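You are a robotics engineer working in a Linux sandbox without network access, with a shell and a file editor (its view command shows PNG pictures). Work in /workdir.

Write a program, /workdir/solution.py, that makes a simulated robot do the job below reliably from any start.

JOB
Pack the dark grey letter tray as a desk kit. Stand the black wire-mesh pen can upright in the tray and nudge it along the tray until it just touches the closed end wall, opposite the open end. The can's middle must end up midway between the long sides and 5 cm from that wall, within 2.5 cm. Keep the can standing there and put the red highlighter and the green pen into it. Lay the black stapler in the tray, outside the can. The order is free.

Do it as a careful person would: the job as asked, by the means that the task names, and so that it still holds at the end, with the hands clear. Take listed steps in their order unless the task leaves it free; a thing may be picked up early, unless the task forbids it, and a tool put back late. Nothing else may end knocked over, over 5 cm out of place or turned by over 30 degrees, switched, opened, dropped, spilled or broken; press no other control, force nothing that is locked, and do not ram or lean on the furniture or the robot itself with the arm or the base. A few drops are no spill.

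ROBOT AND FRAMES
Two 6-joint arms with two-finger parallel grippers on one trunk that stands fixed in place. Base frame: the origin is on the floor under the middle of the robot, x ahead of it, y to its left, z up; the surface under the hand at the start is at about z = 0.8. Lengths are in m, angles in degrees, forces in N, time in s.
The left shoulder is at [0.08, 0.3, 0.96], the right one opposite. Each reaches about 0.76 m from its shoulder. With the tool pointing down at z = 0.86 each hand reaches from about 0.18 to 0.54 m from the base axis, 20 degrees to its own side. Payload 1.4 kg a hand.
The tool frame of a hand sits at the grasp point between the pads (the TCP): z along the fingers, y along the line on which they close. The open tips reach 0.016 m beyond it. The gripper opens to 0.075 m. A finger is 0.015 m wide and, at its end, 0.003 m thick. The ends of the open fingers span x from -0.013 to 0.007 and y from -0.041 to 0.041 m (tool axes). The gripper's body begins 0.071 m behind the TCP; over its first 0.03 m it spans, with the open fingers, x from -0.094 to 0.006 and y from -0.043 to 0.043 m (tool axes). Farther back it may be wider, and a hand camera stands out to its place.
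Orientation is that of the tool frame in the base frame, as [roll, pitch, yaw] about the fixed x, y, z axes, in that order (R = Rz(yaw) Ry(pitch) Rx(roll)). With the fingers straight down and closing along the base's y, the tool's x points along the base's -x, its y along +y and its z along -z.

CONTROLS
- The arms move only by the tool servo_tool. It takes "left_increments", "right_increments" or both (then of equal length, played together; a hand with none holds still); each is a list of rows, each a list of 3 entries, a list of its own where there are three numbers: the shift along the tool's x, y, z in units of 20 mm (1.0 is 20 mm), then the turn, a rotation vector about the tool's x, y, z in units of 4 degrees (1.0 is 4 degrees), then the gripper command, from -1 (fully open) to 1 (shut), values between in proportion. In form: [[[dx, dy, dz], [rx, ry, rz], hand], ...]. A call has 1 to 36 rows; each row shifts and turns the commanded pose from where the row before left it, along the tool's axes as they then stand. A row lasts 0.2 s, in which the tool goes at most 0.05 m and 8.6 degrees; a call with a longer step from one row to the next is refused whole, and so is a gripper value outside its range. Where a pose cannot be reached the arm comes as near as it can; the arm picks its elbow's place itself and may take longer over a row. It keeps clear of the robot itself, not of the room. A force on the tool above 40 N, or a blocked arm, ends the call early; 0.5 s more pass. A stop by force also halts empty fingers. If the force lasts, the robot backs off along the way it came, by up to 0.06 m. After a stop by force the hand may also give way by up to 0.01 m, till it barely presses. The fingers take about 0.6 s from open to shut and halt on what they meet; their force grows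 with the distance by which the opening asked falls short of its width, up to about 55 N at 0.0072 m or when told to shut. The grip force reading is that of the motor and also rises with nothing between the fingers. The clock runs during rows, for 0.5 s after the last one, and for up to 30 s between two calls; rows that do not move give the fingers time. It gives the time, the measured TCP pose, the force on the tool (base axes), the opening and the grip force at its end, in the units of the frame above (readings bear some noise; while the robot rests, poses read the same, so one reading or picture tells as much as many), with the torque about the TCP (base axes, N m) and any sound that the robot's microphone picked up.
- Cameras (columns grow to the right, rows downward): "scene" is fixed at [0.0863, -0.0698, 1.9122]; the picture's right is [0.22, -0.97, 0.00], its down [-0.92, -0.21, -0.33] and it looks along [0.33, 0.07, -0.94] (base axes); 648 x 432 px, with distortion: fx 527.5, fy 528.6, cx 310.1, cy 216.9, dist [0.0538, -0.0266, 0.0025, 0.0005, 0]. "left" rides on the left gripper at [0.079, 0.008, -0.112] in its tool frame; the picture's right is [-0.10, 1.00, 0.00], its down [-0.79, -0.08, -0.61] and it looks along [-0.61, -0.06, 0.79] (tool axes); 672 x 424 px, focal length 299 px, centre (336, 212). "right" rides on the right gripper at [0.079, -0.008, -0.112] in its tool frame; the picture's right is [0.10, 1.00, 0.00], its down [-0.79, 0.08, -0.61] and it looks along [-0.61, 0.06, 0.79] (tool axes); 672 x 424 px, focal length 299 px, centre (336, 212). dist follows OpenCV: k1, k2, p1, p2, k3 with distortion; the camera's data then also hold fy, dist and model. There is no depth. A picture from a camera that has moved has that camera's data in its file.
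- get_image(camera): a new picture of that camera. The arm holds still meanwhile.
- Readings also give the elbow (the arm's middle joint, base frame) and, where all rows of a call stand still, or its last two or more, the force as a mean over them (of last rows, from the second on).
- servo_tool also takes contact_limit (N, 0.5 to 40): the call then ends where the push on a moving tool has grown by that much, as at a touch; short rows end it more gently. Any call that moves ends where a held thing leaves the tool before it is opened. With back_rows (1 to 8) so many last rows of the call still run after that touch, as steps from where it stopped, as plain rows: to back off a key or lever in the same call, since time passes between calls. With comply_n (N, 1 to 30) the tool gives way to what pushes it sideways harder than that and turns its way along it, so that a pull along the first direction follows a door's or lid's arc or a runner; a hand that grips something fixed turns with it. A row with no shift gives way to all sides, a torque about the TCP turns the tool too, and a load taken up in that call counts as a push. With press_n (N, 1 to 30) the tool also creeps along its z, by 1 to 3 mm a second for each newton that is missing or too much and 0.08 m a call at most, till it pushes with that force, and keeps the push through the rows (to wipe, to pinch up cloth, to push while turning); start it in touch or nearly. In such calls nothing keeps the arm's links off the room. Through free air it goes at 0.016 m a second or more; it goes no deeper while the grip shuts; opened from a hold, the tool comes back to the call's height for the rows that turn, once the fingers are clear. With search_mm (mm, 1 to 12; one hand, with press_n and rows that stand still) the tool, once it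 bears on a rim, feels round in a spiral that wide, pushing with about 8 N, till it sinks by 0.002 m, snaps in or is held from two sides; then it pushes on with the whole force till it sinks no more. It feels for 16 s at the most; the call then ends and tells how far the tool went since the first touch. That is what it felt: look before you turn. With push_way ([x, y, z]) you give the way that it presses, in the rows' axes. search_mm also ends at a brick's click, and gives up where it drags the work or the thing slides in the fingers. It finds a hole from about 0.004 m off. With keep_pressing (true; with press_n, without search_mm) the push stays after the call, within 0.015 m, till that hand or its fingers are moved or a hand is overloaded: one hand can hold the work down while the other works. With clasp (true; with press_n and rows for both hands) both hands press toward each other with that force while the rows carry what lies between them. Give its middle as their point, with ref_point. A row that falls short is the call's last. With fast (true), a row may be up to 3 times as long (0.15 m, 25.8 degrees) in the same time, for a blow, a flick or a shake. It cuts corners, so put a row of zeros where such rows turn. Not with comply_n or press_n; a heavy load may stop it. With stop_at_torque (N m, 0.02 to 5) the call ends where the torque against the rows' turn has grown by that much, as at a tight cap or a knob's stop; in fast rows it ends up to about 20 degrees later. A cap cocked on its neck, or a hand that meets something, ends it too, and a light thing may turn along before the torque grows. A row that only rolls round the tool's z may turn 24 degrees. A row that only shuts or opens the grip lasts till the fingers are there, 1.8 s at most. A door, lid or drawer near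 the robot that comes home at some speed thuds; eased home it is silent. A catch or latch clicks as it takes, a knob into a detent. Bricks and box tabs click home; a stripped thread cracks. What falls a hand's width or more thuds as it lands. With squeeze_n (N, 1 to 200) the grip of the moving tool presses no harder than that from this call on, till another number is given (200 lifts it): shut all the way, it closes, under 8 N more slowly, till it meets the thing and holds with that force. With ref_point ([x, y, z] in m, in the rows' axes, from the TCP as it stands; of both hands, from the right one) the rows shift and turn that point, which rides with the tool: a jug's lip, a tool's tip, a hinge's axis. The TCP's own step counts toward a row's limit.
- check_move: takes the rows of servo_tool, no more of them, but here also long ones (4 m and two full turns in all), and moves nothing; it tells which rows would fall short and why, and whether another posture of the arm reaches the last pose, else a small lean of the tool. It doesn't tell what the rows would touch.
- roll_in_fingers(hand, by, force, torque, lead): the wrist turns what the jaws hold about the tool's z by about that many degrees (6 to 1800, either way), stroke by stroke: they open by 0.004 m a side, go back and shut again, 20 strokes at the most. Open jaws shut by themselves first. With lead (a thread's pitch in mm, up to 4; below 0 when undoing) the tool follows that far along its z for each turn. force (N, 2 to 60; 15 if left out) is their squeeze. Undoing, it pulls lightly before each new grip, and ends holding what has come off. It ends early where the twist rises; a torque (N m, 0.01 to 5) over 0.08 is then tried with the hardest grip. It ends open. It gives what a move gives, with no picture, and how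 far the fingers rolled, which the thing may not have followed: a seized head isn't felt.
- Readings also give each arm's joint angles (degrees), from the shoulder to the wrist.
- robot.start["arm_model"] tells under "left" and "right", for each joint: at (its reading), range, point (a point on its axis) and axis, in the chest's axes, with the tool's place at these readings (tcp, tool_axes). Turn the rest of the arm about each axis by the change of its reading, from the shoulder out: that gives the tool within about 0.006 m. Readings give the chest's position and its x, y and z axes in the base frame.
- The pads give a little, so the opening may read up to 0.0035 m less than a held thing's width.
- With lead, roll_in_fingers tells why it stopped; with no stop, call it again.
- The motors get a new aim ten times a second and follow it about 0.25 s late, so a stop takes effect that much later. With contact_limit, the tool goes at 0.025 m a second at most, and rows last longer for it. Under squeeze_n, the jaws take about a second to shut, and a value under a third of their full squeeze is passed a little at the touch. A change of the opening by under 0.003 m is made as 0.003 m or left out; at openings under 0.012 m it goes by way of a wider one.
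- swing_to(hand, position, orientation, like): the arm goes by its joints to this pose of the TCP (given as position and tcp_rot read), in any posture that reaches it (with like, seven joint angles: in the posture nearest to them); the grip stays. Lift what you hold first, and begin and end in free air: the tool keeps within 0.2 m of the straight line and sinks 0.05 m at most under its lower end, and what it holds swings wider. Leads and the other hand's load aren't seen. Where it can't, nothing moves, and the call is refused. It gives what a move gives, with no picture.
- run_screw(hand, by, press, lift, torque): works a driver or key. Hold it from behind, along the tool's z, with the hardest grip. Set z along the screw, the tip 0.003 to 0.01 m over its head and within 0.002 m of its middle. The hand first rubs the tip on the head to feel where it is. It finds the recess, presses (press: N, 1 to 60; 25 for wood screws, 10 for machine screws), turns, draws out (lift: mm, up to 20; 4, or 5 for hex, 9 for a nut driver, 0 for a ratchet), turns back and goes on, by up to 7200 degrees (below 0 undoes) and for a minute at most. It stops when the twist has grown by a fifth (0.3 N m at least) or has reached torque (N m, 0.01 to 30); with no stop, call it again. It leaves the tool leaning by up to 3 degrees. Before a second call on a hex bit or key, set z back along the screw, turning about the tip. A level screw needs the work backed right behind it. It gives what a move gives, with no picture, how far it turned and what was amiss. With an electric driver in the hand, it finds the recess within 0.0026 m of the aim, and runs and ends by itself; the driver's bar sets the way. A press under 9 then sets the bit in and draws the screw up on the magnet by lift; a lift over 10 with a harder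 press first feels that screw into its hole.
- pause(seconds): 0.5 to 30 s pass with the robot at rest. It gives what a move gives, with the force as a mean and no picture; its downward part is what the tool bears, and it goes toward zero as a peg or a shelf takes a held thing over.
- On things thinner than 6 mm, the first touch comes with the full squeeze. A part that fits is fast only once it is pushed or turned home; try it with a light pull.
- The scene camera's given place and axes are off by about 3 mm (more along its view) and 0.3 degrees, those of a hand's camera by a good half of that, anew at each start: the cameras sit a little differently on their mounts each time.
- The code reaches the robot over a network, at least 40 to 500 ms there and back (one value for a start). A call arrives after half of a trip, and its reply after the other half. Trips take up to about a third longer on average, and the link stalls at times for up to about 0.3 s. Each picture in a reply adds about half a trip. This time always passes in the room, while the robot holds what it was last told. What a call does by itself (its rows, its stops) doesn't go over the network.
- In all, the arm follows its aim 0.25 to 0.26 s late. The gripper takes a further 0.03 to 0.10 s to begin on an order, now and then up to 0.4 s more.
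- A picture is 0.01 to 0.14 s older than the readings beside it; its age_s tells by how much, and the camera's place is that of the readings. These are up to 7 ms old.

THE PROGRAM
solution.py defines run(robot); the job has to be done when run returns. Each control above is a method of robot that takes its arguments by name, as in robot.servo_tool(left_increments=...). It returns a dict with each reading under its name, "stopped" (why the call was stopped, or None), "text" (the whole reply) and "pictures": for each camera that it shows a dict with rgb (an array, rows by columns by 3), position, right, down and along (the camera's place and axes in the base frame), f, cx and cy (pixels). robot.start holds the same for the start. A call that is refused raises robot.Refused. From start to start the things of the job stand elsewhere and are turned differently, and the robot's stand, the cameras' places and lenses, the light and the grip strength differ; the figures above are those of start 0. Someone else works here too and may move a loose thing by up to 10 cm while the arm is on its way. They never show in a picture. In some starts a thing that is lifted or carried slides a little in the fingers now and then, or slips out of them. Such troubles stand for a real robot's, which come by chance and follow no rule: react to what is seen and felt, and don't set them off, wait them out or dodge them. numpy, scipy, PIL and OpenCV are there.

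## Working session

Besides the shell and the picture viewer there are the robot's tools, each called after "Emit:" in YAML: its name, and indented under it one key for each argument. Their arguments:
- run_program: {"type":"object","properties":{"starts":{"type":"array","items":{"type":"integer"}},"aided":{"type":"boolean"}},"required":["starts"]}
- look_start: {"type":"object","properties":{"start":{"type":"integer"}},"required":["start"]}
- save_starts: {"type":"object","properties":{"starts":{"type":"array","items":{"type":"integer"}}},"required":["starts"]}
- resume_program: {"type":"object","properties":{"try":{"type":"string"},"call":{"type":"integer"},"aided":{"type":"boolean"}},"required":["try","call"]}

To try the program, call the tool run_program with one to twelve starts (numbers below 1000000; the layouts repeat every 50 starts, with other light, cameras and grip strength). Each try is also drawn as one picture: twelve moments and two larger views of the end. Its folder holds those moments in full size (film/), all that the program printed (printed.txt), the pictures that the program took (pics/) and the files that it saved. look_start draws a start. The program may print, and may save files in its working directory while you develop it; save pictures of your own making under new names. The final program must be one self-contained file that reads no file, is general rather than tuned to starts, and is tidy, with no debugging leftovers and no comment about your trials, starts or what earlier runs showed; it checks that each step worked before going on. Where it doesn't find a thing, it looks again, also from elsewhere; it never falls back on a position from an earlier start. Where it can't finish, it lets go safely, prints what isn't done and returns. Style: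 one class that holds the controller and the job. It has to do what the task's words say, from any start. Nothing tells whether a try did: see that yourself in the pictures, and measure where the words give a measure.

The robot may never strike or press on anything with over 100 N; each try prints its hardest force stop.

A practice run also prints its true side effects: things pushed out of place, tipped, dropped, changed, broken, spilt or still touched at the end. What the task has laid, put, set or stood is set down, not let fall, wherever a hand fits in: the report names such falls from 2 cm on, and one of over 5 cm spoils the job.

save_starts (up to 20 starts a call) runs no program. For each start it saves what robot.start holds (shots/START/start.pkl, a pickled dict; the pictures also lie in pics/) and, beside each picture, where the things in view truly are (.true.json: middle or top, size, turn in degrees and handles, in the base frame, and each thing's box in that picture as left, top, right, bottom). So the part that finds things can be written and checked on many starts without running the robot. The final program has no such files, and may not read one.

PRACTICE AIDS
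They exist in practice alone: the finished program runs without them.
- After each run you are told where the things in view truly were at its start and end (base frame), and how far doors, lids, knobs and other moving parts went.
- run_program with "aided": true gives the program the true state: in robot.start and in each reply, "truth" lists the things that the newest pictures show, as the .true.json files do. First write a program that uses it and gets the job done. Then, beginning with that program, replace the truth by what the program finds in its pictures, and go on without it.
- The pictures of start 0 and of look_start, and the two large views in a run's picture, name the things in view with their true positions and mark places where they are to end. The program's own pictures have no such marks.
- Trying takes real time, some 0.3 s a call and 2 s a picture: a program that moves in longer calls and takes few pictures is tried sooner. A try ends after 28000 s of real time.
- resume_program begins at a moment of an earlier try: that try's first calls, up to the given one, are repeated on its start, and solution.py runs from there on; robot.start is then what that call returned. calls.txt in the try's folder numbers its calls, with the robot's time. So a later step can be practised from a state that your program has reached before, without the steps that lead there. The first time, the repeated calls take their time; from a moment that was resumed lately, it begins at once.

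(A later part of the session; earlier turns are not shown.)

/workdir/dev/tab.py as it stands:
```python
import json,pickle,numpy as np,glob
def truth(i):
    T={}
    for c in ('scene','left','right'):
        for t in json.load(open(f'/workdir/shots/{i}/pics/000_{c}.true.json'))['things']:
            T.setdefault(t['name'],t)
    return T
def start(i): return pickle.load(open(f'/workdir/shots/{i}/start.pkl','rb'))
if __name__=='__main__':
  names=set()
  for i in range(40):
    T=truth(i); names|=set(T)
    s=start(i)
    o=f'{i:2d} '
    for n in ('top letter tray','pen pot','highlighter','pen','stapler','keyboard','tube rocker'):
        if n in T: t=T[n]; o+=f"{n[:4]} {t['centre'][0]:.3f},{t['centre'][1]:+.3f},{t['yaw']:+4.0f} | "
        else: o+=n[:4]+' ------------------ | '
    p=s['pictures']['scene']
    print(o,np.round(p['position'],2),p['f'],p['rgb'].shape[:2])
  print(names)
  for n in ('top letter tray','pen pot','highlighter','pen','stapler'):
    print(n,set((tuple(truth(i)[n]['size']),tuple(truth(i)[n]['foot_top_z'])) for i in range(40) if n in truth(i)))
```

View /workdir/v/fa.png

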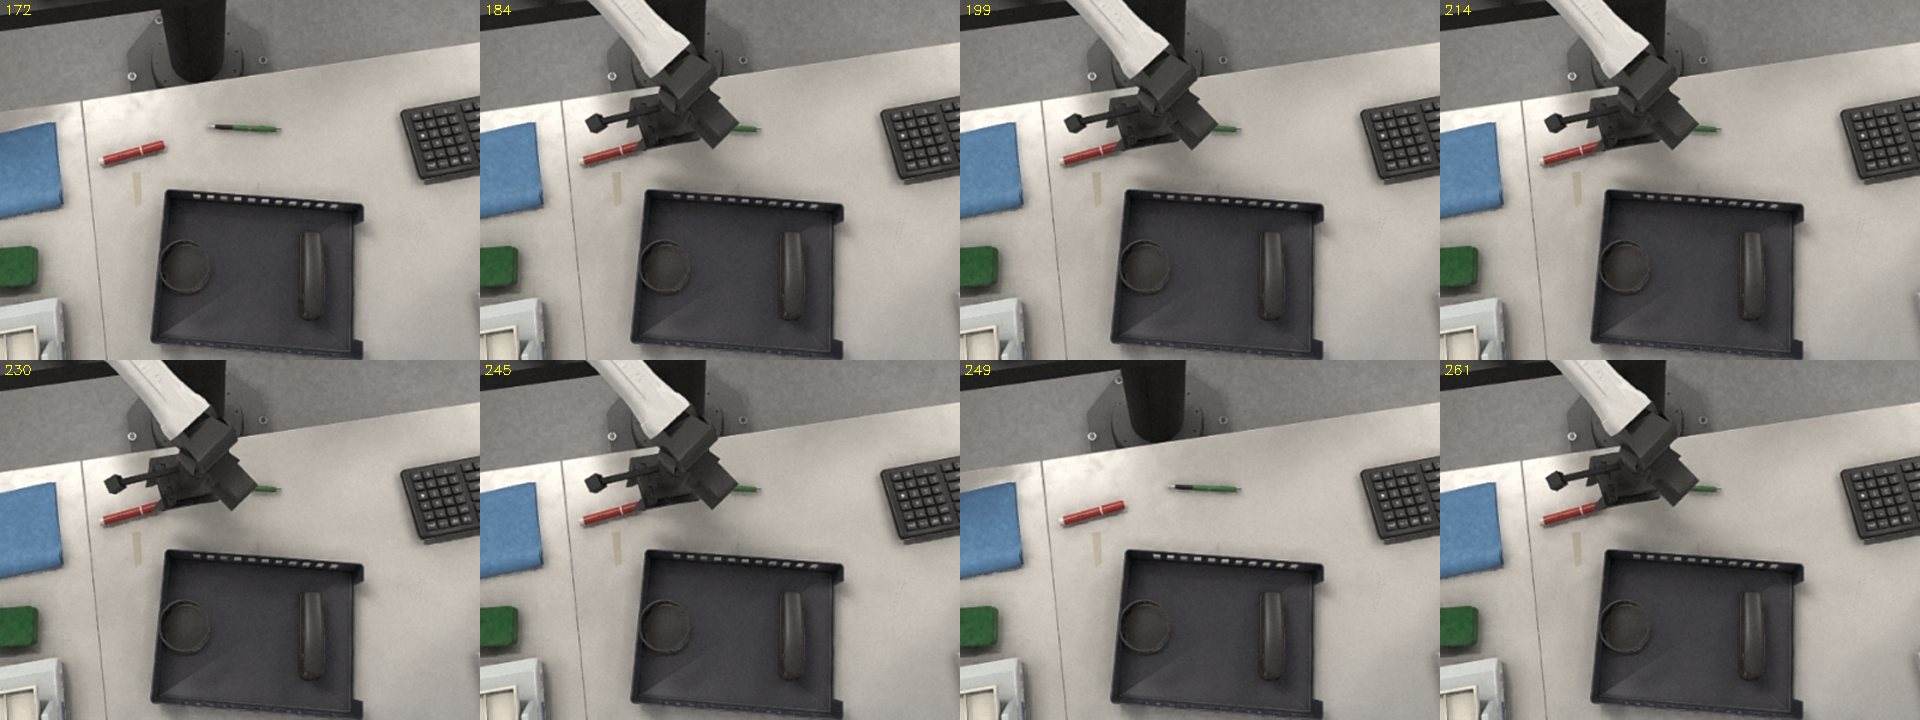

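```bash
cd /workdir && cat src/b_motion.py
```

```text
    # ------------------------------------------------------------------ kinematics

    def make_arm(self, name, side):
        """An arm's measures and running state.

        `offset` is its true angles less its read ones, and `bias` is how far the scene camera's error shifts its
        place among the things. `doubt` is the covariance of both.
        """
        points = np.array(self.robot.start['arm_model'][name]['point'])
        arm = Record(name=name, side=side, root=self.robot.start['chest position'] + points[0] * [1, 1, 0],
                     upper=norm(points[3] - points[2]), fore=norm(points[4] - points[3]),
                     offset=np.zeros(6), bias=np.zeros(3), doubt=np.diag(OFFSET_SPREAD ** 2), sighted=None,
                     slack=np.zeros(6), lag=np.zeros(6), width=FULL_OPENING, load=None, spots=np.zeros((0, 5)),
                     rest=np.array([55. * side, -20, 110, 60, 0, 0]))
        arm.aim = self.read_tool(arm)
        arm.angles = self.measure(arm)
        return arm

    def read_tool(self, arm):
        return pose(*(self.reading[arm.name + '_position'] + arm.bias), *self.reading[arm.name + '_tcp_rot'][::-1])

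    def measure(self, arm):
        """The arm's true angles by the last reading."""
        return self.inverse(arm, self.read_tool(arm)) + arm.offset

    @staticmethod
    def chain(arm, angles):
        """The shoulder, the elbow, the wrist's pitch joint and the wrist's centre."""
        azimuth, shoulder, elbow, pitch = np.radians(np.moveaxis(angles, -1, 0)[:4])
        slopes = [np.pi / 2 + 0 * shoulder, shoulder, shoulder + elbow - np.radians(ELBOW_STRAIGHT),
                  shoulder + elbow + pitch]
        cos, sin = np.cos(azimuth), np.sin(azimuth)
        links = [length * np.stack([np.sin(slope) * cos, np.sin(slope) * sin, np.cos(slope)], -1)
                 for length, slope in zip((SHOULDER_AHEAD, arm.upper, arm.fore, WRIST_LENGTH), slopes)]
        return arm.root + np.cumsum(links, 0)

    def forward(self, arm, angles):
        azimuth, shoulder, elbow, pitch, swing, roll = np.moveaxis(angles, -1, 0)
        wrist = pose(*np.moveaxis(self.chain(arm, angles)[-1], -1, 0), azimuth, shoulder + elbow + pitch - 180, swing)
        return wrist @ DOWN @ pose(yaw=roll) @ pose(*WRIST_TO_TCP)

    @staticmethod
    def solve(arm, tools):
        """The angles for tool poses, and the leeway: degrees left to a joint's end or mm left to full stretch."""
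        axes = tools[..., :3, :3]
        wrist = spot(tools) - axes @ WRIST_TO_TCP - arm.root
        azimuth = np.arctan2(wrist[..., 1], wrist[..., 0])
        cos, sin = np.cos(azimuth), np.sin(azimuth)
        along = axes[..., 2]
        tilt = np.arctan2(along[..., 0] * cos + along[..., 1] * sin, -along[..., 2])
        swing = np.arcsin(np.clip(along[..., 1] * cos - along[..., 0] * sin, -1, 1))
        back = -np.stack([np.cos(tilt) * cos, np.cos(tilt) * sin, np.sin(tilt)], -1)
        roll = np.arctan2(-(back * axes[..., 1]).sum(-1), (back * axes[..., 0]).sum(-1))
        out = norm(wrist[..., :2], axis=-1) - SHOULDER_AHEAD - WRIST_LENGTH * np.sin(tilt)
        up = wrist[..., 2] + WRIST_LENGTH * np.cos(tilt)
        stretch = (out ** 2 + up ** 2 - arm.upper ** 2 - arm.fore ** 2) / (2 * arm.upper * arm.fore)
        bend = np.maximum(np.arccos(np.clip(stretch, -1, 1)), np.radians(LEAST_BEND))
        shoulder = np.arctan2(out, up) - np.arctan2(arm.fore * np.sin(bend), arm.upper + arm.fore * np.cos(bend))
        elbow = bend + np.radians(ELBOW_STRAIGHT)
        angles = np.degrees(np.stack([azimuth, shoulder, elbow, np.pi - tilt - shoulder - elbow, swing, roll], -1))
        room = np.minimum(angles - np.maximum(arm.offset, 0) - LOWEST, HIGHEST + np.minimum(arm.offset, 0) - angles)
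        return angles, np.minimum(room.min(-1), 1000 * (arm.upper + arm.fore - np.hypot(out, up)) - 2.5)

    def inverse(self, arm, tools):
        return self.solve(arm, tools)[0]

    def leeway(self, arm, tools):
        return self.solve(arm, tools)[1]

    @staticmethod
    def within_range(arm, angles):
        return np.clip(angles, LOWEST + arm.offset, HIGHEST + arm.offset)

    # ------------------------------------------------------------------ motion

    def command(self, arm, aims, **options):
        """Plays a row to each of the commanded poses, with the arm's present opening; raises if they are cut short."""
        grip = float(np.clip(1 - 2 * arm.width / FULL_OPENING, -1, 1))
        for first in range(0, len(aims), 36):
            poses = np.array([arm.aim] + aims[first:first + 36])
            steps = inv(poses[:-1]) @ poses[1:]
            turns = np.degrees(Rotation.from_matrix(steps[:, :3, :3]).as_rotvec())
            rows = [[list(step / 0.02), list(turn / 4), grip] for step, turn in zip(spot(steps), turns)]
            self.reading = self.robot.servo_tool(**{arm.name + '_increments': rows}, **options)
            stop, tool = self.reading['stopped'], self.read_tool(arm)
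            beyond = re.search(arm.name + r' hand out of reach\D*(\d+)', self.reading['text'])
            arm.aim = poses[min(int(beyond[1]), len(rows)) if beyond else -1]
            if stop or norm(spot(arm.aim) - spot(tool)) > 0.08:
                arm.aim = tool
                if arm.load and 'left the tool' in str(stop):
                    self.unload(arm)
                raise RuntimeError('the %s arm was stopped: %s' % (arm.name, str(stop or 'it fell behind')[:120]))
            if beyond:
                raise RuntimeError('the %s arm came to the end of its reach' % arm.name)

    @staticmethod
    def rows_between(start, end):
        """The poses of as few equal rows as may lead from one pose to another."""
        step = inv(start) @ end
        turn = Rotation.from_matrix(step[:3, :3]).as_rotvec()
        count = int(max(norm(spot(step)) / 0.048, np.degrees(norm(turn)) / 8.3)) + 1
        shares = np.arange(1, count + 1)[:, None] / count
        parts = shift(shares * spot(step))
        parts[:, :3, :3] = Rotation.from_rotvec(shares * turn).as_matrix()
        return list(start @ parts)

    def sag(self, arm, angles):
        """How far the load bends the joints, each by its lever."""
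        joints = np.vstack([self.chain(arm, angles)[:3], spot(self.forward(arm, angles))])
        reach = norm((joints - arm.root)[:, :2], axis=1)
        return np.r_[0, SAG * (reach[3] - reach[:3]), 0, 0] * (WEIGHTS[arm.load.name] if arm.load else 0)

    def follow(self, arm, path, pace, touching=False):
        """Moves along a path of true angles, leading each joint by its dead band, its sag and how it lagged before."""
        path = np.vstack([arm.angles, self.within_range(arm, path)])
        tools = self.forward(arm, path)
        steps = inv(tools[:-1]) @ tools[1:]
        turns = np.degrees(Rotation.from_matrix(steps[:, :3, :3]).magnitude())
        progress = np.r_[0, np.cumsum(np.maximum(norm(spot(steps), axis=1) / pace, turns / 5) + 1e-9)]
        share = np.linspace(0, 1, int(1.2 * progress[-1]) + 3)[1:]
        eased = (share - 0.1 * np.sin(2 * np.pi * share)) * progress[-1]
        aims = [arm.aim]
        for angles in np.stack([np.interp(eased, progress, joint) for joint in path.T], -1):
            arm.slack = np.clip(arm.slack + (angles - arm.angles) / 0.12, -1, 1)
            kept = np.exp(-norm((angles - arm.angles) * POSTURE_WEIGHTS) / 120)
            arm.lag = kept * (arm.lag + self.sag(arm, arm.angles)) - self.sag(arm, angles)
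            arm.angles = angles
            dead_band = np.array([0.2, np.interp(angles[1], [-20, 60], [0.35, 0.95]), 0.45, 0.4, 0.2, 0.15])
            led = np.clip(angles - arm.offset + arm.lag + dead_band * arm.slack, LOWEST - 1, HIGHEST + 1)
            aims += self.rows_between(aims[-1], self.forward(arm, self.inverse(arm, self.forward(arm, led))))
        self.command(arm, aims[1:])
        if not touching:
            found = self.measure(arm)
            arm.lag, arm.angles = np.clip(arm.lag + arm.angles - found, -4, 4), found

    def slide(self, arm, tools, pace=0.012, touching=False):
        """Moves through tool poses that lie close together, fading out how far the hand is off the first."""
        path = self.inverse(arm, tools)
        self.follow(arm, path + np.outer(np.linspace(1, 0, len(path)), arm.angles - path[0]), pace, touching)

    def travel(self, arm, goal):
        """Goes to the given angles by the clearest of a number of paths: raised, swung early or late, or bowed."""
        span = goal - arm.angles
        share = np.linspace(0, 1, int(np.abs(span * POSTURE_WEIGHTS).max() / 1.5) + 12)
        ends = self.clearance(arm, np.array([arm.angles, goal]))
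        allowed = np.minimum(0.035, np.minimum(ends[0] + 0.15 * share, ends[1] + 0.15 * (1 - share)))
        shapes = np.outer([0, 2, 4, 7, 10, 14, 20], [0, -1, 0, 0.5, 0, 0, 0])
        options = []
        for spread in (0.5, 1, 1, 0.6, 0.4, 0.3, 0):
            bows, delays = shapes[:, :6], shapes[:, 6].clip(-0.9, 0.9)
            warp = np.multiply.outer(np.outer(delays, np.minimum(share, 1 - share)), [-1, 1, 1, 1, 1, 1])
            bow = np.minimum(1, 1.5 * np.sin(np.pi * share))[:, None] * bows[:, None]
            paths = self.within_range(arm, arm.angles + (share[:, None] + warp) * span + bow)
            lack = (allowed - self.clearance(arm, paths.reshape(-1, 6)).reshape(len(shapes), -1)).max(1)
            options += zip(np.maximum(lack, 0) / 0.001 + norm(bows, axis=1) / 5 + np.abs(delays), lack, paths, shapes)
            _, lack, path, shape = min(options, key=lambda option: option[0])
            if lack < 0.004:
                break
            shapes = self.random.normal(shape, spread * np.array([8, 10, 14, 12, 6, 0, 0.7]), (50, 7))
        if lack > 0.02:
            raise RuntimeError('no clear way for the %s arm' % arm.name)
        self.follow(arm, path, 0.02 if arm.load else 0.03)

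    def jaws(self, arm, width, **options):
        """Sets the opening and returns what it reads then."""
        arm.width = width
        self.command(arm, [arm.aim] * 2, **options)
        return self.reading[arm.name + '_opening']

    def ascent(self, arm, tools, way, give, shares):
        """Poses along `way` from the tools; `give` leans and draws in the far end so that it stays in reach."""
        shares = np.reshape(shares, (-1,) + (1,) * (tools.ndim - 2))
        pivot = shift(spot(tools)) @ pose(yaw=bearing(spot(tools) - arm.root))
        lean = pose(x=-0.0015 * give * shares ** 2, pitch=-give * shares ** 2)
        return shift(shares[..., None] * way) @ pivot @ lean @ inv(pivot) @ tools

    def way_out(self, arm, tool, way):
        """The straightest reachable run of poses from the tool pose along `way`."""
        shares = np.linspace(0, 1, 16)
        runs = [self.ascent(arm, tool, np.asarray(way), give, shares) for give in (0, 3, 6, 10, 15, 22, 30)]
        return max(runs, key=lambda run: np.minimum(self.leeway(arm, run), 3).sum())

    def withdraw(self, arm, way):
        self.slide(arm, self.way_out(arm, self.forward(arm, arm.angles), way), 0.015)

    def rise(self, arm):
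        """Lifts the fingers and their load above the things on the table."""
        tool = self.forward(arm, arm.angles)
        lowest = spot(tool)[2] - FINGERTIP
        if arm.load:
            lowest = min(lowest, apply(tool @ inv(arm.load.grasp), self.balls(arm.load.name)[0])[:, 2].min())
        if lowest < TABLE + 0.115:
            self.withdraw(arm, [0, 0, TABLE + 0.14 - lowest])

    def park(self, arm):
        """Folds the arm away to its side."""
        if np.abs(arm.angles - arm.rest).max() > 10:
            self.rise(arm)
            self.travel(arm, arm.rest)

    # ------------------------------------------------------------------ room and clearance

    @staticmethod
    def finger_points(widths, count):
        """Points on the edges and backs of both fingers, in the tool frame, for each opening."""
        depth = FINGERTIP - 0.068 * np.linspace(0, 1, count) ** 1.3
        stations = [-0.052, -0.04, -0.018, FINGERTIP]
        slant = np.interp(depth, stations, [-0.094, -0.065, -0.04, -0.006])
        thick = np.interp(depth, stations, [0.027, 0.027, 0.011, 0.003])
        finger = np.vstack([np.c_[0.006 + across * (slant - 0.006), out * thick, depth]
                            for across, out in ((0, 0), (0, 1), (0.5, 1), (1, 0.7), (1, 0))])
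        finger = finger + np.multiply.outer(widths, [0, 0.5, 0])[..., None, :]
        return np.concatenate([finger, finger * [1, -1, 1]], -2)

    def arm_parts(self, arm, angles):
        """Groups of balls (centres, radius) that cover the arm up to the roots of the fingers."""
        tools, (shoulder, elbow, wrist, centre) = self.forward(arm, angles), self.chain(arm, angles)
        share = np.linspace(0, 1, 5)[:, None]
        body = np.stack(grid([-0.076, -0.044, -0.012], [-0.028, 0, 0.028], [-0.078]), -1)
        return [(apply(tools, body), 0.023),
                (apply(tools, [[-0.0445, 0, -0.11], [-0.0445, 0, -0.14]]), 0.035),
                (apply(tools, [[x, 0.008 * arm.side, -0.118] for x in (0, 0.017, 0.034, 0.051, 0.068)]), 0.009),
                (apply(tools, [[0.085, 0.008 * arm.side, -0.118]]), 0.018)] + [
            (start[..., None, :] + share * (end - start)[..., None, :], 0.045)
            for start, end in ((centre, wrist), (wrist, elbow), (elbow, shoulder))]

    @staticmethod
    def balls(name):
        """Centres and radius of balls that stand for a carried thing."""
        if name == 'can':
            return np.vstack([circle(CAN_RADIUS - 0.004, z, 14) for z in (0.004, 0.05, CAN_HEIGHT - 0.004)]), 0.004
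        length, width, height = SIZES[name]
        x, z = grid(np.linspace(width - length, length - width, 12) / 2, np.unique([width / 2, height - width / 2]))
        return np.c_[x, 0 * x, z], width / 2

    def free_room(self):
        """How far the room reaches left, right and back: over the tray, past where things first lay, up to strays."""
        reaches = [[0.15, 0.15, 0.7]]
        for frames, margin in ((self.first_places, 0.06), (self.things, -0.02)):
            for name, frame in frames.items():
                points = apply(frame, TRAY_CORNERS) if name == 'tray' else spot(frame)[None]
                reaches += list(points[:, [1, 1, 0]] * [1, -1, 1] + margin * (name != 'tray'))
        return np.max(reaches, 0) * [1, -1, 1]

    def obstacles(self):
        """Boxes (name, frame, half size): the things, the robot's stand, and the sides where other gear may stand."""
        boxes = []

        def add(name, frame, low, high):
            boxes.append((name, frame @ shift(np.add(low, high) / 2), np.abs(np.subtract(high, low)) / 2))

        add('stand', np.eye(4), (-0.3, -0.42, 0), (0.14, 0.42, 0.895))
        add('stand', np.eye(4), (-0.1, -0.06, 0), (0.06, 0.06, 2))
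        for name, frame in self.things.items():
            if name in SIZES and not (name in PENS and name in self.done):
                add(name, frame, np.multiply(SIZES[name], [-0.5, -0.5, 0]), np.multiply(SIZES[name], [0.5, 0.5, 1]))
        if 'tray' in self.things:
            tray, (x, y), (inner_x, inner_y) = self.things['tray'], TRAY_OUTSIDE, TRAY_INSIDE
            add('floor', tray, (-x, -y, 0), (x, y, TRAY_FLOOR))
            add('tray', tray, (inner_x, -y, 0), (x, y, TRAY_HEIGHT))
            add('tray', tray, (-x, -y, 0), (-inner_x, y, 0.024))
            for side in (-1, 1):
                add('tray', tray, (-x, side * inner_y, 0), (x, side * y, TRAY_HEIGHT))
                add('tray', tray, (-x, side * (y - 0.035), 0), (-inner_x, side * y, TRAY_HEIGHT))
        left, right, back = self.free_room()
        add('gear', np.eye(4), (0.48, max(left + 0.03, 0.3), 0), (2, 2, 2))
        add('gear', np.eye(4), (0.68, left + 0.02, 0), (2, 2, TABLE + 0.2))
        add('gear', np.eye(4), (0.56, -2, 0), (2, right - 0.04, TABLE + 0.13))
        add('gear', np.eye(4), (back + 0.05, -2, 0), (2, 2, 2))
        return boxes

    def distance(self, points, skip=()):
        """The distance of points from everything on the table and from the table itself."""
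        points = points.astype(np.float32)
        gap = points[..., 2] - (-1 if 'table' in skip else TABLE)
        for name, frame, half in self.obstacles():
            if name not in skip:
                beyond = np.abs(apply(inv(frame).astype(np.float32), points)) - half.astype(np.float32)
                outside = np.maximum(beyond, 0) ** 2
                inside = np.minimum(np.maximum(np.maximum(beyond[..., 0], beyond[..., 1]), beyond[..., 2]), 0)
                gap = np.minimum(gap, np.sqrt(outside[..., 0] + outside[..., 1] + outside[..., 2]) + inside)
        if 'can' in self.things and 'can' not in skip:
            x, y, z = np.moveaxis(apply(inv(self.things['can']), points), -1, 0)
            aside = np.hypot(x, y) - CAN_RADIUS + 0.0015
            aside = np.where(z < CAN_FLOOR, np.maximum(aside, 0), np.abs(aside))
            above = np.maximum(np.abs(z - CAN_HEIGHT / 2) - CAN_HEIGHT / 2, 0)
            gap = np.minimum(gap, np.hypot(aside, above) - 0.0015)
            if self.done & set(PENS) and 'pens' not in skip:
                gap = np.minimum(gap, np.hypot(aside, np.maximum(z - CAN_HEIGHT - 0.025, 0)) - 0.015)
        return gap

    def clearance(self, arm, angles, width=None, load=None, touch=()):
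        """The least gap around the arm and its load. The fingers and the load may meet what `touch` names."""
        load = load or arm.load
        held = (load.name,) if load else ()
        tools = self.forward(arm, angles)
        fingers = apply(tools, self.finger_points(arm.width if width is None else width, 8))
        gap = self.distance(fingers, held + touch).min(-1)
        parts = self.arm_parts(arm, angles)
        centres = np.concatenate([part for part, _ in parts], -2)[..., :-2, :]
        radii = np.concatenate([np.full(part.shape[-2], radius) for part, radius in parts])[:-2]
        other = next(other for other in self.arms if other is not arm)
        around = np.minimum(self.distance(centres, held), np.hypot(
            np.maximum(self.from_clutter(centres), 0), np.maximum(centres[..., 2] - TABLE - 0.03, 0)))
        around = np.minimum(around, norm(centres - self.chain(other, other.angles)[-1], axis=-1) - 0.17)
        around = np.minimum(around, norm(centres - arm.root, axis=-1) - 0.06)
        gap = np.minimum(gap, (around - radii).min(-1))
        if load:
            centres, radius = self.balls(load.name)
            gap = np.minimum(gap, self.distance(apply(tools @ inv(load.grasp), centres), held + touch).min(-1) - radius)
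        return gap

    def rate(self, arm, tools, width, touch, name=None, grasps=None, way=(0, 0, 0.08)):
        """The cost of working at each tool pose (over UNFIT where it can't be done), with `name` held by `grasps`."""
        shape = tools.shape[:-2]
        tools = tools.reshape(-1, 4, 4)
        way = np.broadcast_to(way, shape + (3,)).reshape(-1, 3)
        angles, room = self.solve(arm, tools)
        cost = np.full(len(tools), np.inf)
        for chunk in np.array_split(np.flatnonzero(room > 0), np.count_nonzero(room > 0) // 1000 + 1):
            if not len(chunk):
                continue
            above = np.max([np.minimum(self.leeway(arm, self.ascent(arm, tools[chunk], way[chunk], give, 1.)[0]), 5)
                            - give / 2 for give in (0, 6, 15)], 0)
            load = name and Record(name=name, grasp=np.broadcast_to(grasps, shape + (4, 4)).reshape(-1, 4, 4)[chunk])
            gap = self.clearance(arm, angles[chunk], np.broadcast_to(width, shape).ravel()[chunk], load, touch)
            strain = (np.maximum(1 - room[chunk] / 12, 0) ** 2 + np.maximum(1 - above / 5, 0) ** 2 / 4
                      + (angles[chunk, 4] / 100) ** 2 + (angles[chunk, 5] / 250) ** 2)
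            squeeze = 5 * np.maximum(1 - gap / 0.024, 0) ** 2 + 2000 * np.maximum(0.004 - gap, 0)
            cost[chunk] = np.where(above > -10, strain + squeeze, np.inf)
        return cost.reshape(shape)
```

```bash
cd /workdir && cat dev/debug.py dev/replay.py dev/mock.py dev/load.py dev/base.py 2>/dev/null | head -220; cat runs/033_start46/pics/184_scene.json; sed -n 150,158p runs/033_start46/calls.txt | cut -c1-300
```

```text
PRESET = {}
SABOTAGE = {}
import pickle, traceback, time as _time
NAMES = {'can': 'pen pot', 'highlighter': 'highlighter', 'pen': 'pen', 'stapler': 'stapler'}
np.set_printoptions(suppress=True, linewidth=200, precision=3)
LOG = open('log.txt', 'w')


def say(*a):
    print(*a, file=LOG, flush=True)


def mm(v):
    return '[%s]' % ' '.join('%.0f' % x for x in np.asarray(v) * 1e3)


class Tap:
    def __init__(s, robot):
        s.r, s.start, s.truth, s.calls, s.last, s.time = robot, robot.start, {}, 0, None, 0
        s.held, s.Refused = None, robot.Refused
        s.note(robot.start)
        if 'arm_model' not in s.start or len(s.start.get('pictures', {})) < 3:
            s.start = dict(robot.start, arm_model={'left': {'point': [[0.06, 0.3, -0.0409], [0.08, 0.3, 0.0], [0.08, 0.3, 0.0], [0.1986, 0.3003, 0.2359], [0.4409, 0.3008, 0.1658], [0.4811, 0.3009, 0.0921], [0.4419, 0.3006, 0.0565]]}, 'right': {'point': [[0.06, -0.3, -0.0409], [0.08, -0.2999, 0.0], [0.08, -0.2999, 0.0], [0.1993, -0.2993, 0.2355], [0.4412, -0.2982, 0.1641], [0.4797, -0.2981, 0.0896], [0.4398, -0.2985, 0.0548]]}})
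            s.start['pictures'] = {c: s.get_image(camera=c)['pictures'][c] for c in ('scene', 'left', 'right')}

    def note(s, reply):
        s.last = reply
        s.time = reply.get('time', s.time)
        for t in reply.get('truth', []):
            old = s.truth.get(t['name'])
            s.truth[t['name']] = t
            if old and t['name'] != s.held and t['name'] not in ('stapler arm', 'top letter tray'):
                a, b = [np.array(v.get('centre', v.get('top'))) for v in (old, t)]
                if norm(a - b) > 0.0018:
                    say('  MOVED #%d' % s.calls, t['name'], mm(a), 'by', mm(b - a), 'yaw', old.get('yaw'), t.get('yaw'), 'tilt', t.get('tilt'))
        return reply

    def __getattr__(s, name):
        def call(**k):
            s.calls += 1
            return s.note(getattr(s.r, name)(**k))
        return call


class Debug(DeskKit):
    def __init__(s, robot):
        s.data, s.moves = [], []
        DeskKit.__init__(s, Tap(robot))
        vars(s).update(PRESET)

    def true(s):
        T, out = s.robot.truth, {}
        t = T.get('letter tray') or T.get('top letter tray')
        if t:
            c = t.get('centre', t.get('top'))
            out['tray'] = pose(c[0], c[1], 0.8, t['yaw'] + 90)
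        for n, k in NAMES.items():
            if k in T:
                out[n] = pose(*T[k]['centre'][:2], T[k]['foot_top_z'][0], T[k]['yaw'])
        return out

    def tell(s, name):
        t = s.robot.truth.get(NAMES.get(name, 'letter tray'))
        return t and '%s yaw %s tilt %s foot %s' % (mm(t.get('centre', t.get('top'))), t.get('yaw'), t.get('tilt'), t.get('foot_top_z', [0])[0])

    def err(s, name, frame):
        T = s.true()
        if name not in T:
            return ''
        return mm((spot(frame) - spot(T[name]))[:2]) + ('' if name == 'can' else '%+.0f' % bearing((inv(T[name]) @ frame)[:3, 0]))

    def where(s):
        return '<'.join(f.name for f in traceback.extract_stack()[-3:-9:-1] if f.name not in ('follow', 'slide', 'run', '<module>', 'command', 'sight', 'look', 'move'))[:32]

    def look(s, arm=None):
        view = DeskKit.look(s, arm)
        cam = arm.name if arm else 'scene'
        tag = traceback.extract_stack()[-2].name
        if tag != 'viewpoint':
            s.data.append(dict(cam=cam, call=s.robot.calls, pic=s.robot.last['pictures'][cam], truth=dict(s.robot.truth), reading={k: v for k, v in s.reading.items() if k not in ('pictures', 'truth', 'text')},
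                               things=dict(s.things), done=set(s.done), tag=tag, target=getattr(s, 'target', None), where=s.where(), held=s.held() if tag == 'sight_load' else None,
                               arms=[dict(offset=a.offset.copy(), doubt=a.doubt.copy(), sighted=a.sighted, load=a.load and dict(vars(a.load))) for a in s.arms]))
        return view

    def held(s):
        return getattr(s, 'last_load', None)

    def held_err(s, arm, grasp):
        n = arm.load.name
        if NAMES[n] not in s.robot.truth:
            return ''
        t, f = s.robot.truth[NAMES[n]], s.forward(arm, s.measure(arm)) @ inv(grasp)
        c = apply(f, [[0, 0, {'can': 0.049, 'stapler': 0.016, 'pen': 0.005, 'highlighter': 0.0085}[n]]])[0]
        if n in PENS:
            return 'held-err %s slope %.0f/%.0f' % (mm(c - t['centre']), np.degrees(np.arcsin(abs(f[2, 0]))), np.degrees(np.arcsin(np.clip((t['foot_top_z'][1] - t['foot_top_z'][0] - 0.6 * SIZES[n][1]) / SIZES[n][0], 0, 1))))
        return 'held-err %s tilt %.0f/%s' % (mm(c - t['centre']), np.degrees(np.arccos(f[2, 2].clip(-1, 1))), t.get('tilt'))

    def command(s, arm, rows, **k):
        s.robot.held = arm.load and NAMES[arm.load.name]
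        try:
            DeskKit.command(s, arm, rows, **k)
        except RuntimeError:
            say('  STOP #%d' % s.robot.calls, s.where(), s.reading['text'][:300].replace('\n', ' | '))
            raise
        m, w = s.forward(arm, s.measure(arm)), s.forward(arm, arm.angles)
        s.moves.append(dict(arm=arm.name, call=s.robot.calls, aim=s.inverse(arm, arm.aim), got=s.inverse(arm, s.read_tool(arm)), slack=arm.slack.copy(), lag=arm.lag.copy(), want=arm.angles - arm.offset, rows=len(rows),
                            tag=s.where(), load=arm.load and dict(vars(arm.load)), truth=dict(s.robot.truth), joints=s.reading[arm.name + '_joint angles'], force=s.reading[arm.name + '_contact_force']))
        o = '    #%d t%.0f %s %s n%d at %s e%s a%.1f F%s w%.4f' % (s.robot.calls, s.robot.time, arm.name[0], s.where(), len(rows), mm(spot(m)), mm(spot(m) - spot(w)),
                                                  np.degrees(Rotation.from_matrix((inv(w) @ m)[:3, :3]).magnitude()), mm(np.array(s.reading[arm.name + '_contact_force']) / 1e3), s.reading[arm.name + '_opening'])
        extra = s.reading['text'].split('time:')[0].strip()
        say(o, s.held_err(arm, arm.load.grasp) if arm.load else '', extra[:200] if extra not in ('', 'done') else '')

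    def travel(s, arm, goal):
        n = arm.load and arm.load.name
        if SABOTAGE.get(n) and getattr(s, 'final', False):
            SABOTAGE[n] -= 1
            share = np.random.default_rng().uniform(*SABOTAGE['share'])
            keep = DeskKit.follow
            s.follow = lambda arm, path, pace: keep(s, arm, path[:int(share * len(path)) + 1], pace)
            try:
                DeskKit.travel(s, arm, goal)
            finally:
                del s.follow
            say('  SABOTAGE', n, '%.2f' % share, s.tell(n))
            s.unload(arm)
            s.jaws(arm, 0.06 if n == 'stapler' else 0.035)
            s.jaws(arm, arm.width)
            say('  SABOTAGED', n, s.tell(n))
            raise RuntimeError('sabotage')
        DeskKit.travel(s, arm, goal)

    def put(s, arm, stands):
        s.final = stands is None
        try:
            DeskKit.put(s, arm, stands)
        finally:
            s.final = False

    def sight(s, arm, target, **k):
        before = s.forward(arm, s.measure(arm))
        s.target = target, k
        view = DeskKit.sight(s, arm, target, **k)
        say('  sight #%d' % s.robot.calls, arm.name[0], s.where(), view.angles.round().astype(int), 'off', arm.offset.round(1), 'jump', mm(spot(s.forward(arm, s.measure(arm))) - spot(before)),
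            ' '.join('%s%s %.2f/%.1f%s' % ('*' * (n == target), n[:3], f.score, f.seen, s.err(n, s.things[n])) for n, f in view.fits.items()))
        return view

    def sight_load(s, arm):
        s.last_load = dict(vars(arm.load))
        try:
            r = DeskKit.sight_load(s, arm)
        finally:
            d = inv(arm.load.grasp) @ s.last_load['grasp']
            say('  load #%d' % s.robot.calls, arm.load.name, '%.2f/%.1f' % (s.judged.score, s.judged.seen), 'change', mm(spot(d)), Rotation.from_matrix(d[:3, :3]).as_euler('xyz', degrees=True).round(), 'before', s.held_err(arm, s.last_load['grasp']), 'after', s.held_err(arm, arm.load.grasp))
        return r

    def judge(s, *a):
        s.judged = DeskKit.judge(s, *a)
        return s.judged

    def find_resting(s, *a):
        s.fit = DeskKit.find_resting(s, *a)
        return s.fit

    def locate(s, view, name, *a, **k):
        ok = DeskKit.locate(s, view, name, *a, **k)
        f = s.things.get(name)
        s.located.append('%s%s %s' % (name[:3], '^' * view.close, ('%.2f/%.1f%s%s' % (s.fit.score, s.fit.seen, s.err(name, f if upright(f) else f @ pose(z=0.049)), '' if upright(f) else ' FALLEN %.0f' % bearing(f[:3, 2])) if s.fit else 'in can') if ok else '-'))
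        return ok

    def plan(s, name, **k):
        p = DeskKit.plan(s, name, **k)
        if not np.isfinite(p.cost):
            say('PLAN', name, 'inf')
            return p
        say('PLAN', name, [key for key in HOLDS if HOLDS[key] is p.hold][0].replace(name, '') + p.arm.name, round(p.cost, 1), 'stand', None if p.stands is None else mm(spot(p.stands[0])))
        return p

    def place(s, name):
        return spot(inv(s.things['tray']) @ s.things[name])

    def push_can(s, p, start):
        say('NUDGE from', mm(s.place('can')), p.arm.name[0], round(p.cost, 1), 'w%.0f' % (p.width * 1e3), 'a%.0f' % (p.aside * 1e3))
        say('  push', s.inverse(p.arm, p.tool).round(), mm(spot(p.tool)))
        DeskKit.push_can(s, p, start)

    def shortfall(s, push):
        r = DeskKit.shortfall(s, push)
        say('  pushed_to %.1f' % (-r * 1e3))
        return r

    def land(s, arm, poses, press):
        r = DeskKit.land(s, arm, poses, press)
        say('  landed %.0f' % (r * 1e3))
        return r

    def release(s, arm, way):
        n = arm.load.name
        say('  release', n, s.tell(n))
        DeskKit.release(s, arm, way)
        say('  released', n, s.tell(n))

    def recover(s):
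        DeskKit.recover(s)

    def survey(s):
        s.located = []
        try:
            DeskKit.survey(s)
        finally:
            T = s.true()
            say('SURVEY #%d' % s.robot.calls, ' | '.join(s.located), sorted(s.done), 'can in tray', mm(s.place('can')) if 'can' in s.things and 'tray' in s.things else '', 'true', mm(spot(inv(T['tray']) @ T['can'])) if 'can' in T and 'tray' in T else '')


_print = print


def print(*a, **k):
    if k or a[0] != 'Trouble:':
{"position": [0.7317, -0.0521, 1.8863], "right": [0.1573, 0.9876, 0.0], "down": [0.9531, -0.1518, -0.2618], "along": [-0.2585, 0.0412, -0.9651], "f": 502.9, "cx": 310.1, "cy": 216.9, "fy": 504.0, "dist": [0.0538, -0.0266, 0.0025, 0.0005, 0], "model": "radial", "age_s": 0.084}150 380.1 s servo_tool
151 380.3 s get_image
152 389.4 s servo_tool
153 391.1 s servo_tool
154 391.2 s get_image
155 393.8 s servo_tool
156 393.9 s get_image
157 396.6 s servo_tool
158 405.4 s servo_tool
```

```bash
cd /workdir && ls runs/0*/ -d | sed 's/_start.*//' | sort | uniq -c | tr '\n' ' '; echo; ls runs/031_start*/ | head -30; sed -n 220,260p dev/debug.py; echo ----; cat dev/replay.py; echo ----; cat dev/mock.py; echo ---; cat dev/load.py; echo ---; cat dev/base.py
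```

```text
      1 runs/003       1 runs/004       1 runs/005       3 runs/006       4 runs/007       4 runs/008       4 runs/009       8 runs/010       7 runs/011      10 runs/012      12 runs/013      12 runs/014       1 runs/015       1 runs/016       1 runs/017      12 runs/018       1 runs/019       1 runs/020       1 runs/021       8 runs/022       8 runs/023       1 runs/024       1 runs/025      12 runs/026      12 runs/027       3 runs/028      12 runs/029       1 runs/030       6 runs/031      12 runs/032      10 runs/033 
runs/031_start106/:
calls.txt
data.pkl
film
film.png
log.txt
pics
printed.txt
solution.py

runs/031_start132/:
calls.txt
data.pkl
film
film.png
log.txt
pics
printed.txt
solution.py

runs/031_start153/:
calls.txt
data.pkl
film
film.png
log.txt
pics
printed.txt
solution.py

    if k or a[0] != 'Trouble:':
        _print(*a, **k)
    if not k:
        say('PRINT', *a)


def run(robot):
    job = Debug(robot)
    try:
        job.run()
    except Exception:
        say(traceback.format_exc())
        print(traceback.format_exc()[-600:])
    finally:
        pickle.dump((job.data, dict(job.robot.start), job.moves), open('data.pkl', 'wb'))
----
# replay.py srcdir tag [true] runs... : replays the sightings; saves tool poses relative to the target
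import sys,pickle,glob,os
src,tag=sys.argv[1:3];runs=sys.argv[3:]
TRUE=tag.startswith('ref')
exec(''.join(open('/workdir/%s/%s'%(src,f)).read() for f in('a_head.py','b_motion.py','c_vision.py','d_job.py','e_tail.py')))
if os.environ.get('PATCH'): exec(os.environ['PATCH'])
NAMES={'can':'pen pot','highlighter':'highlighter','pen':'pen','stapler':'stapler'}
def true_things(T):
    out={}
    t=T.get('letter tray') or T.get('top letter tray')
    if t: c=t.get('centre',t.get('top'));out['tray']=pose(c[0],c[1],0.8,t['yaw']+90)
    for n,k in NAMES.items():
        if k in T and (n in PENS or abs(T[k].get('tilt',0) or 0)<4): c=T[k]['centre'];out[n]=pose(c[0],c[1],T[k]['foot_top_z'][0],T[k]['yaw'])
    return out
os.makedirs('/workdir/v/rp',exist_ok=True)
for run_ in runs:
    data,start=pickle.load(open('/workdir/runs/%s/data.pkl'%run_,'rb'))[:2]
    r=Record(start=start);s=DeskKit(r);out={};fresh=True;lastT={}
    for d in data:
        if d['cam']=='scene':
            fresh|=d['tag'] in('survey','set_aside');continue
        if d['tag']!='sight': continue
        r.get_image=lambda camera:{'pictures':{camera:d['pic']}}
        s.reading=d['reading'];s.done=set(d['done']);T=true_things(d['truth'])
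        target,kw=d['target'];arm=s.arms[d['cam']=='right']
        for a,v in zip(s.arms,d['arms']):
            a.load=v['load'] and Record(**v['load']);a.angles=s.measure(a)
        things={}
        for n,f in d['things'].items():
            moved=n not in T or n not in lastT or norm(spot(T[n])-spot(lastT[n]))>0.0015 or n not in s.things
            inside=n in('can','stapler') and n in T and 'tray' in T and (np.abs(spot(inv(T['tray'])@T[n])[:2])<TRAY_INSIDE).all()
            near=n in T and norm((spot(T[n])-spot(f))[:2])<0.02 and upright(f)
            if TRUE and near: things[n]=T[n]
            elif moved or (fresh and not inside): things[n]=f
            else: things[n]=s.things[n]
        s.things=things;lastT=T;fresh=False
        ok=target in T and norm((spot(T[target])-spot(things[target]))[:2])<0.02
        before=s.forward(arm,s.measure(arm)),spot(s.things[target])
        view=s.sight(arm,target,**kw)
        after=s.forward(arm,s.measure(arm)),spot(s.things[target])
        rec=dict(where=d['where'],target=target,ok=ok,before=before,after=after,offset=arm.offset.copy(),bias=getattr(arm,'bias',0),cam=d['cam'],fits={n:(f.score,f.seen) for n,f in view.fits.items()})
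        if kw.get('alone') and 'tray' in T:
            for n in('can','stapler'):
                if n in T and n in s.things and (np.abs(spot(inv(T['tray'])@T[n])[:2])<TRAY_INSIDE).all():
                    want=s.things['tray']@inv(T['tray'])@T[n]
                    fit=s.refine(view,n,want,0.008,3,0)
                    if fit.sure and fit.seen>0.3:
                        s.things[n]=fit.frame
                        rec[n]=spot(inv(s.things['tray'])@fit.frame)-spot(inv(T['tray'])@T[n])
        out[d['call']]=rec
    pickle.dump(out,open('/workdir/v/rp/%s_%s.pkl'%(tag,run_),'wb'))
----
import sys,time,pickle;sys.path.insert(0,'/workdir/dev')
from load import *
from tab import truth,start
class Mock(DeskKit):
    pivot=0;flank=False
    def command(s,arm,rows,**k): s.rows+=len(rows);arm.aim=rows[-1]
    def measure(s,arm): return arm.angles.copy() if hasattr(arm,'angles') else DeskKit.measure(s,arm)
    def jaws(s,arm,w,**k): arm.width=w;return (0.073 if s.flank else 0.006) if s.cur=='can' else SIZES[s.cur][1]
    def sight(s,arm,target,**k): return Record(fits={})
    def refine(s,*a): return Record(seen=0,score=0)
    def look(s,arm=None):
        v=DeskKit.look(s,arm)
        if arm: v.mount=s.mounts[arm.name];v.hidden=s.masks[arm.name].copy()
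        return v
    def sight_load(s,arm):
        if s.fresh and s.pivot and arm.load.name!='stapler': arm.load.grasp=arm.load.grasp@pose(pitch=s.pivot)
        s.fresh=False;return 0
    def choose_place(s,arm,stands,*a):
        t,w=DeskKit.choose_place(s,arm,stands,*a);f=t@inv(arm.load.grasp)
        s.o+=f' L{np.degrees(np.arccos(min(f[2,2],1))):.0f}' if arm.load.name not in PENS else ''
        s.o+=f' g{s.clearance(arm,s.inverse(arm,t)[None],arm.load.hold.release,touch=("table","floor","pens"))[0]*1e3:.0f} r{s.leeway(arm,t):.0f}' if stands is None else ''
        return t,w
    def push_can(s,p,start): s.push=p;DeskKit.push_can(s,p,start)
def kit(i,things=None):
    st=start(i%40);s=Mock(Record(start=st,get_image=lambda camera:st));s.rows=0;s.things=things or true_things(truth(i));s.o=f'{i:2d} '
    vs={a.name:DeskKit.look(s,a) for a in s.arms};s.mounts={k:v.mount for k,v in vs.items()};s.masks={k:v.hidden for k,v in vs.items()}
    s.front=min(spot(s.things[n])[0] for n in SIZES);s.first_places=dict(s.things);s.map_clutter(s.look())
    for a in s.arms: s.park(a)
    return s
def move(s,n):
    s.cur=n;s.o+='|'+n[:3]
    for k in range(4):
        p=s.plan(n)
        if p.cost>1.5*UNFIT: raise RuntimeError('no way')
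        s.o+=f' {p.arm.name[0]}{p.cost:.1f}';s.fresh=True;s.flank=p.hold.flank;s.o+='F'*s.flank;s.pick(n,p);g=p.arm.load.grasp
        if s.draw_near(p.arm): s.o+=f' DRAWN {spot(s.things[n])[:2]}';s.park(p.arm);continue
        s.withdraw(p.arm,[0,0,p.hold.lift]);s.sight_load(p.arm)
        s.o+=f'({np.degrees(np.arccos(-g[2,2])):.0f}'+(f',{(g@[0,0,FINGERTIP,1])[0]*g[1,1]*1e3:.0f})' if n=='stapler' else ')');(s.set_down if s.flank else s.put)(p.arm,p.stands)
        s.park(p.arm)
        if p.stands is None: s.done.add(n);break
    else: s.o+=' LOOP'
def job(i,things=None,steps=STEPS):
    s=kit(i,things);t0=time.time()
    for n in steps:
        try:
            if n=='nudge':
                s.cur='can';s.nudge();p=s.push;s.o+=f'|nudge {p.arm.name[0]}{p.cost:.1f}'
                for a in s.arms: s.park(a)
            else: move(s,n)
        except RuntimeError as e:
            s.o+=' FAIL '+str(e)
            for a in s.arms: a.load=None;a.angles=a.rest.copy()
    print(s.o,f't{time.time()-t0:.0f}',flush=True)
    return s
if __name__=='__main__':
    import os;Mock.pivot=float(os.environ.get('PIVOT',0))
    for i in map(int,sys.argv[1:]): job(i)
---
import sys,pickle,glob,time;sys.path.insert(0,'/workdir/dev')
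exec(''.join(open('/workdir/src/'+f).read() for f in('a_head.py','b_motion.py','c_vision.py','d_job.py','e_tail.py')))
from mont import mont
np.set_printoptions(suppress=True,linewidth=200,precision=3)
NAMES={'can':'pen pot','highlighter':'highlighter','pen':'pen','stapler':'stapler'}
def true_things(T):
    out={}
    t=T.get('letter tray') or T.get('top letter tray')
    if t: c=t.get('centre',t.get('top'));out['tray']=pose(c[0],c[1],0.8,t['yaw']+90)
    for n,k in NAMES.items():
        if k in T: c=T[k]['centre'];out[n]=pose(c[0],c[1],T[k]['foot_top_z'][0],T[k]['yaw'])
    return out
def load(run):
    data,start=pickle.load(open(glob.glob(f'/workdir/runs/{run}/data.pkl')[0],'rb'))[:2]
    return data,start
def restore(start,d,kit=None,calib=True):
    """A DeskKit in the state of record d and the view."""
    r=Record(start=start,get_image=lambda camera:{'pictures':{camera:d['pic']}})
    s=kit or DeskKit(r);s.robot=r
    s.reading=d['reading'];s.things=dict(d['things']);s.done=set(d.get('done',d.get('packed')))
    for a,v in zip(s.arms,d['arms']):
        if calib: a.offset=v['offset'].copy();a.doubt=v.get('doubt',a.doubt);a.sighted=v.get('sighted')
        a.load=v['load'] and Record(**v['load']);a.angles=s.measure(a)
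    arm={'left':s.arms[0],'right':s.arms[1]}.get(d['cam'])
    return s,arm,s.look(arm)
def image(d,gain=1.0,gamma=1.0):
    p=d['pic'];rgb=p['rgb']
    if 'dist' in p:
        K,I=[np.array([[p['f'],0,p['cx']],[0,fy,p['cy']],[0,0,1]]) for fy in (p.get('fy',p['f']),p['f'])]
        rgb=cv2.remap(rgb,*cv2.initUndistortRectifyMap(K,np.array(p['dist'],float),None,I,rgb.shape[1::-1],cv2.CV_32FC1),cv2.INTER_CUBIC)
    return np.ascontiguousarray((255*((rgb[...,::-1]/255.*gain).clip(0,1))**gamma).astype(np.uint8))
def draw(s,im,view,name,frame,col,k=1):
    px=s.trace(view,s.outlines[name],frame[None])[0][0]
    for p in px:
        if np.abs(p).max()<3000: cv2.circle(im,tuple(np.round((p+0.5)*k-0.5).astype(int)),1,col,-1)
---
import numpy as np, time, cv2
from scipy.spatial.transform import Rotation as Rot
UP=np.array([0,0,1.])
def turn(axis,deg):
    return Rot.from_rotvec(np.multiply.outer(np.radians(deg),np.asarray(axis,float))).as_matrix()
def attitude(heading,tilt,roll=0.):
    return turn(UP,heading)@turn([0,-1,0],tilt)@np.diag([-1.,1,-1])@turn(UP,roll)
class Base:
    def __init__(s,robot):
        s.robot=robot; s.state=robot.start
        m=robot.start['arm_model']['left']; P=np.array(m['point']); A=np.array(m['tool_axes']).T
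        s.upper=np.linalg.norm(P[3]-P[2]); s.fore=np.linalg.norm(P[4]-P[3])
        s.root={h:np.array(robot.start['chest position'])+np.array(robot.start['arm_model'][h]['point'][0])*[1,1,0] for h in('left','right')}
        s.aim={h:s.pose(h) for h in ('left','right')}
        s.grip={'left':-1.,'right':-1.}
    def pose(s,h):
        return np.array(s.state[h+'_position']), Rot.from_euler('xyz',s.state[h+'_tcp_rot'],degrees=True).as_matrix()
    def ik(s,h,p,R):
        w=p+R@np.array([-0.0445,0,-0.166])-s.root[h]
        az=np.arctan2(w[...,1],w[...,0]); c,n=np.cos(az),np.sin(az)
        z=R[...,:,2]
        zr=z[...,0]*c+z[...,1]*n; zt=-z[...,0]*n+z[...,1]*c
        phi=np.arctan2(zr,-z[...,2]); psi=np.arcsin(np.clip(zt,-1,1))
        back=-np.stack([np.cos(phi)*c,np.cos(phi)*n,np.sin(phi)],-1)
        roll=np.arctan2(-(back*R[...,:,1]).sum(-1),(back*R[...,:,0]).sum(-1))
        r=np.hypot(w[...,0],w[...,1])-0.02-0.0741*np.sin(phi); hh=w[...,2]+0.0741*np.cos(phi)
        d=np.hypot(r,hh)
        el=np.arccos(np.clip((d*d-s.upper**2-s.fore**2)/(2*s.upper*s.fore),-1,1))
        sh=np.arctan2(r,hh)-np.arctan2(s.fore*np.sin(el),s.upper+s.fore*np.cos(el))
        wr=np.pi-phi-sh-el-np.radians(13.8)
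        return np.degrees(np.stack([az,sh,el+np.radians(13.8),wr,psi,roll],-1))
    def fk(s,h,q):
        az,sh,el,wr,psi,roll=q
        phi=180-sh-el-wr
        R=turn(UP,az)@turn([0,-1,0],phi)@turn([1,0,0],psi)@np.diag([-1.,1,-1])@turn(UP,roll)
        a,b,f=np.radians([sh,sh+el-13.8,phi])
        r=0.02+s.upper*np.sin(a)+s.fore*np.sin(b)+0.0741*np.sin(f); z=s.upper*np.cos(a)+s.fore*np.cos(b)-0.0741*np.cos(f)
        w=s.root[h]+[r*np.cos(np.radians(az)),r*np.sin(np.radians(az)),z]
        return w-R@np.array([-0.0445,0,-0.166]),R
    def play(s,h,poses,g=None,**k):
        if g is not None: s.grip[h]=g
        for i in range(0,len(poses),36):
            p0,R0=s.aim[h];rows=[]
            for p,R in poses[i:i+36]:
                rows.append([list(R0.T@(p-p0)/0.02),list(np.degrees(Rot.from_matrix(R0.T@R).as_rotvec())/4),s.grip[h]]);p0,R0=p,R
            s.state=s.robot.servo_tool(**{h+'_increments':rows},**k)
            s.aim[h]=(p0,R0)
            p,R=s.pose(h)
            r=s.state
            print(h,'at',np.round(p,4),'err',np.round((p-p0)*1000,1),np.round(np.degrees(Rot.from_matrix(R@R0.T).as_rotvec()),1),'F',r[h+'_contact_force'],'open',r[h+'_opening'],r[h+'_finger_force'],r['time'],r['stopped'])
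            if r['stopped']:
                s.aim[h]=(p,R); print(r['text'][:400]); return False
        return True
    def line(s,h,p1,R1=None,g=None,step=0.025,astep=5,**k):
        p0,R0=s.aim[h]; p1=np.array(p1,float); R1=R0 if R1 is None else R1
        rv=Rot.from_matrix(R0.T@R1).as_rotvec()
        n=max(1,int(np.ceil(max(np.linalg.norm(p1-p0)/step,np.degrees(np.linalg.norm(rv))/astep))))
        return s.play(h,[(p0+(p1-p0)*i/n,R0@Rot.from_rotvec(rv*i/n).as_matrix()) for i in range(1,n+1)],g,**k)
    def swing(s,h,p1,R1,g=None):
        q0=s.ik(h,*s.aim[h]);q1=s.ik(h,np.array(p1,float),R1)
        print('q',np.round(q1))
        n=max(2,int(np.abs(q1-q0).max()/3)+1)
        while True:
            P=[s.fk(h,q0+(q1-q0)*i/n) for i in range(n+1)]
            if all(np.linalg.norm(a[0]-b[0])<0.04 and Rot.from_matrix(a[1].T@b[1]).magnitude()<np.radians(7.5) for a,b in zip(P,P[1:])):break
            n+=2
        return s.play(h,P[1:],g)
    def look(s,c):
        s.state=s.robot.get_image(camera=c); return s.state['pictures'][c]
    def to(s,h,p,R=None,g=None,tol=0.002,**k):
        p=np.array(p,float)
        if not hasattr(s,'off'): s.off={'left':np.zeros(3),'right':np.zeros(3)}
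        if not s.line(h,p+s.off[h],R,g,**k): return False
        for i in range(3):
            e=p-s.pose(h)[0]
            if np.linalg.norm(e)<tol: break
            s.off[h]=s.off[h]+e
            s.line(h,p+s.off[h],R)
        return True
    def true(s,name,cam='scene'):
        s.look(cam)
        for t in s.state['truth']['things'] if isinstance(s.state['truth'],dict) else s.state['truth']:
            if t['name']==name:
                print('   TRUE',name,t['centre'],t.get('yaw'),'tilt',t.get('tilt'),t.get('foot_top_z')); return t
    def jaws(s,h,w,**k):
        s.play(h,[s.aim[h]],1-2*w/0.075,**k)
```

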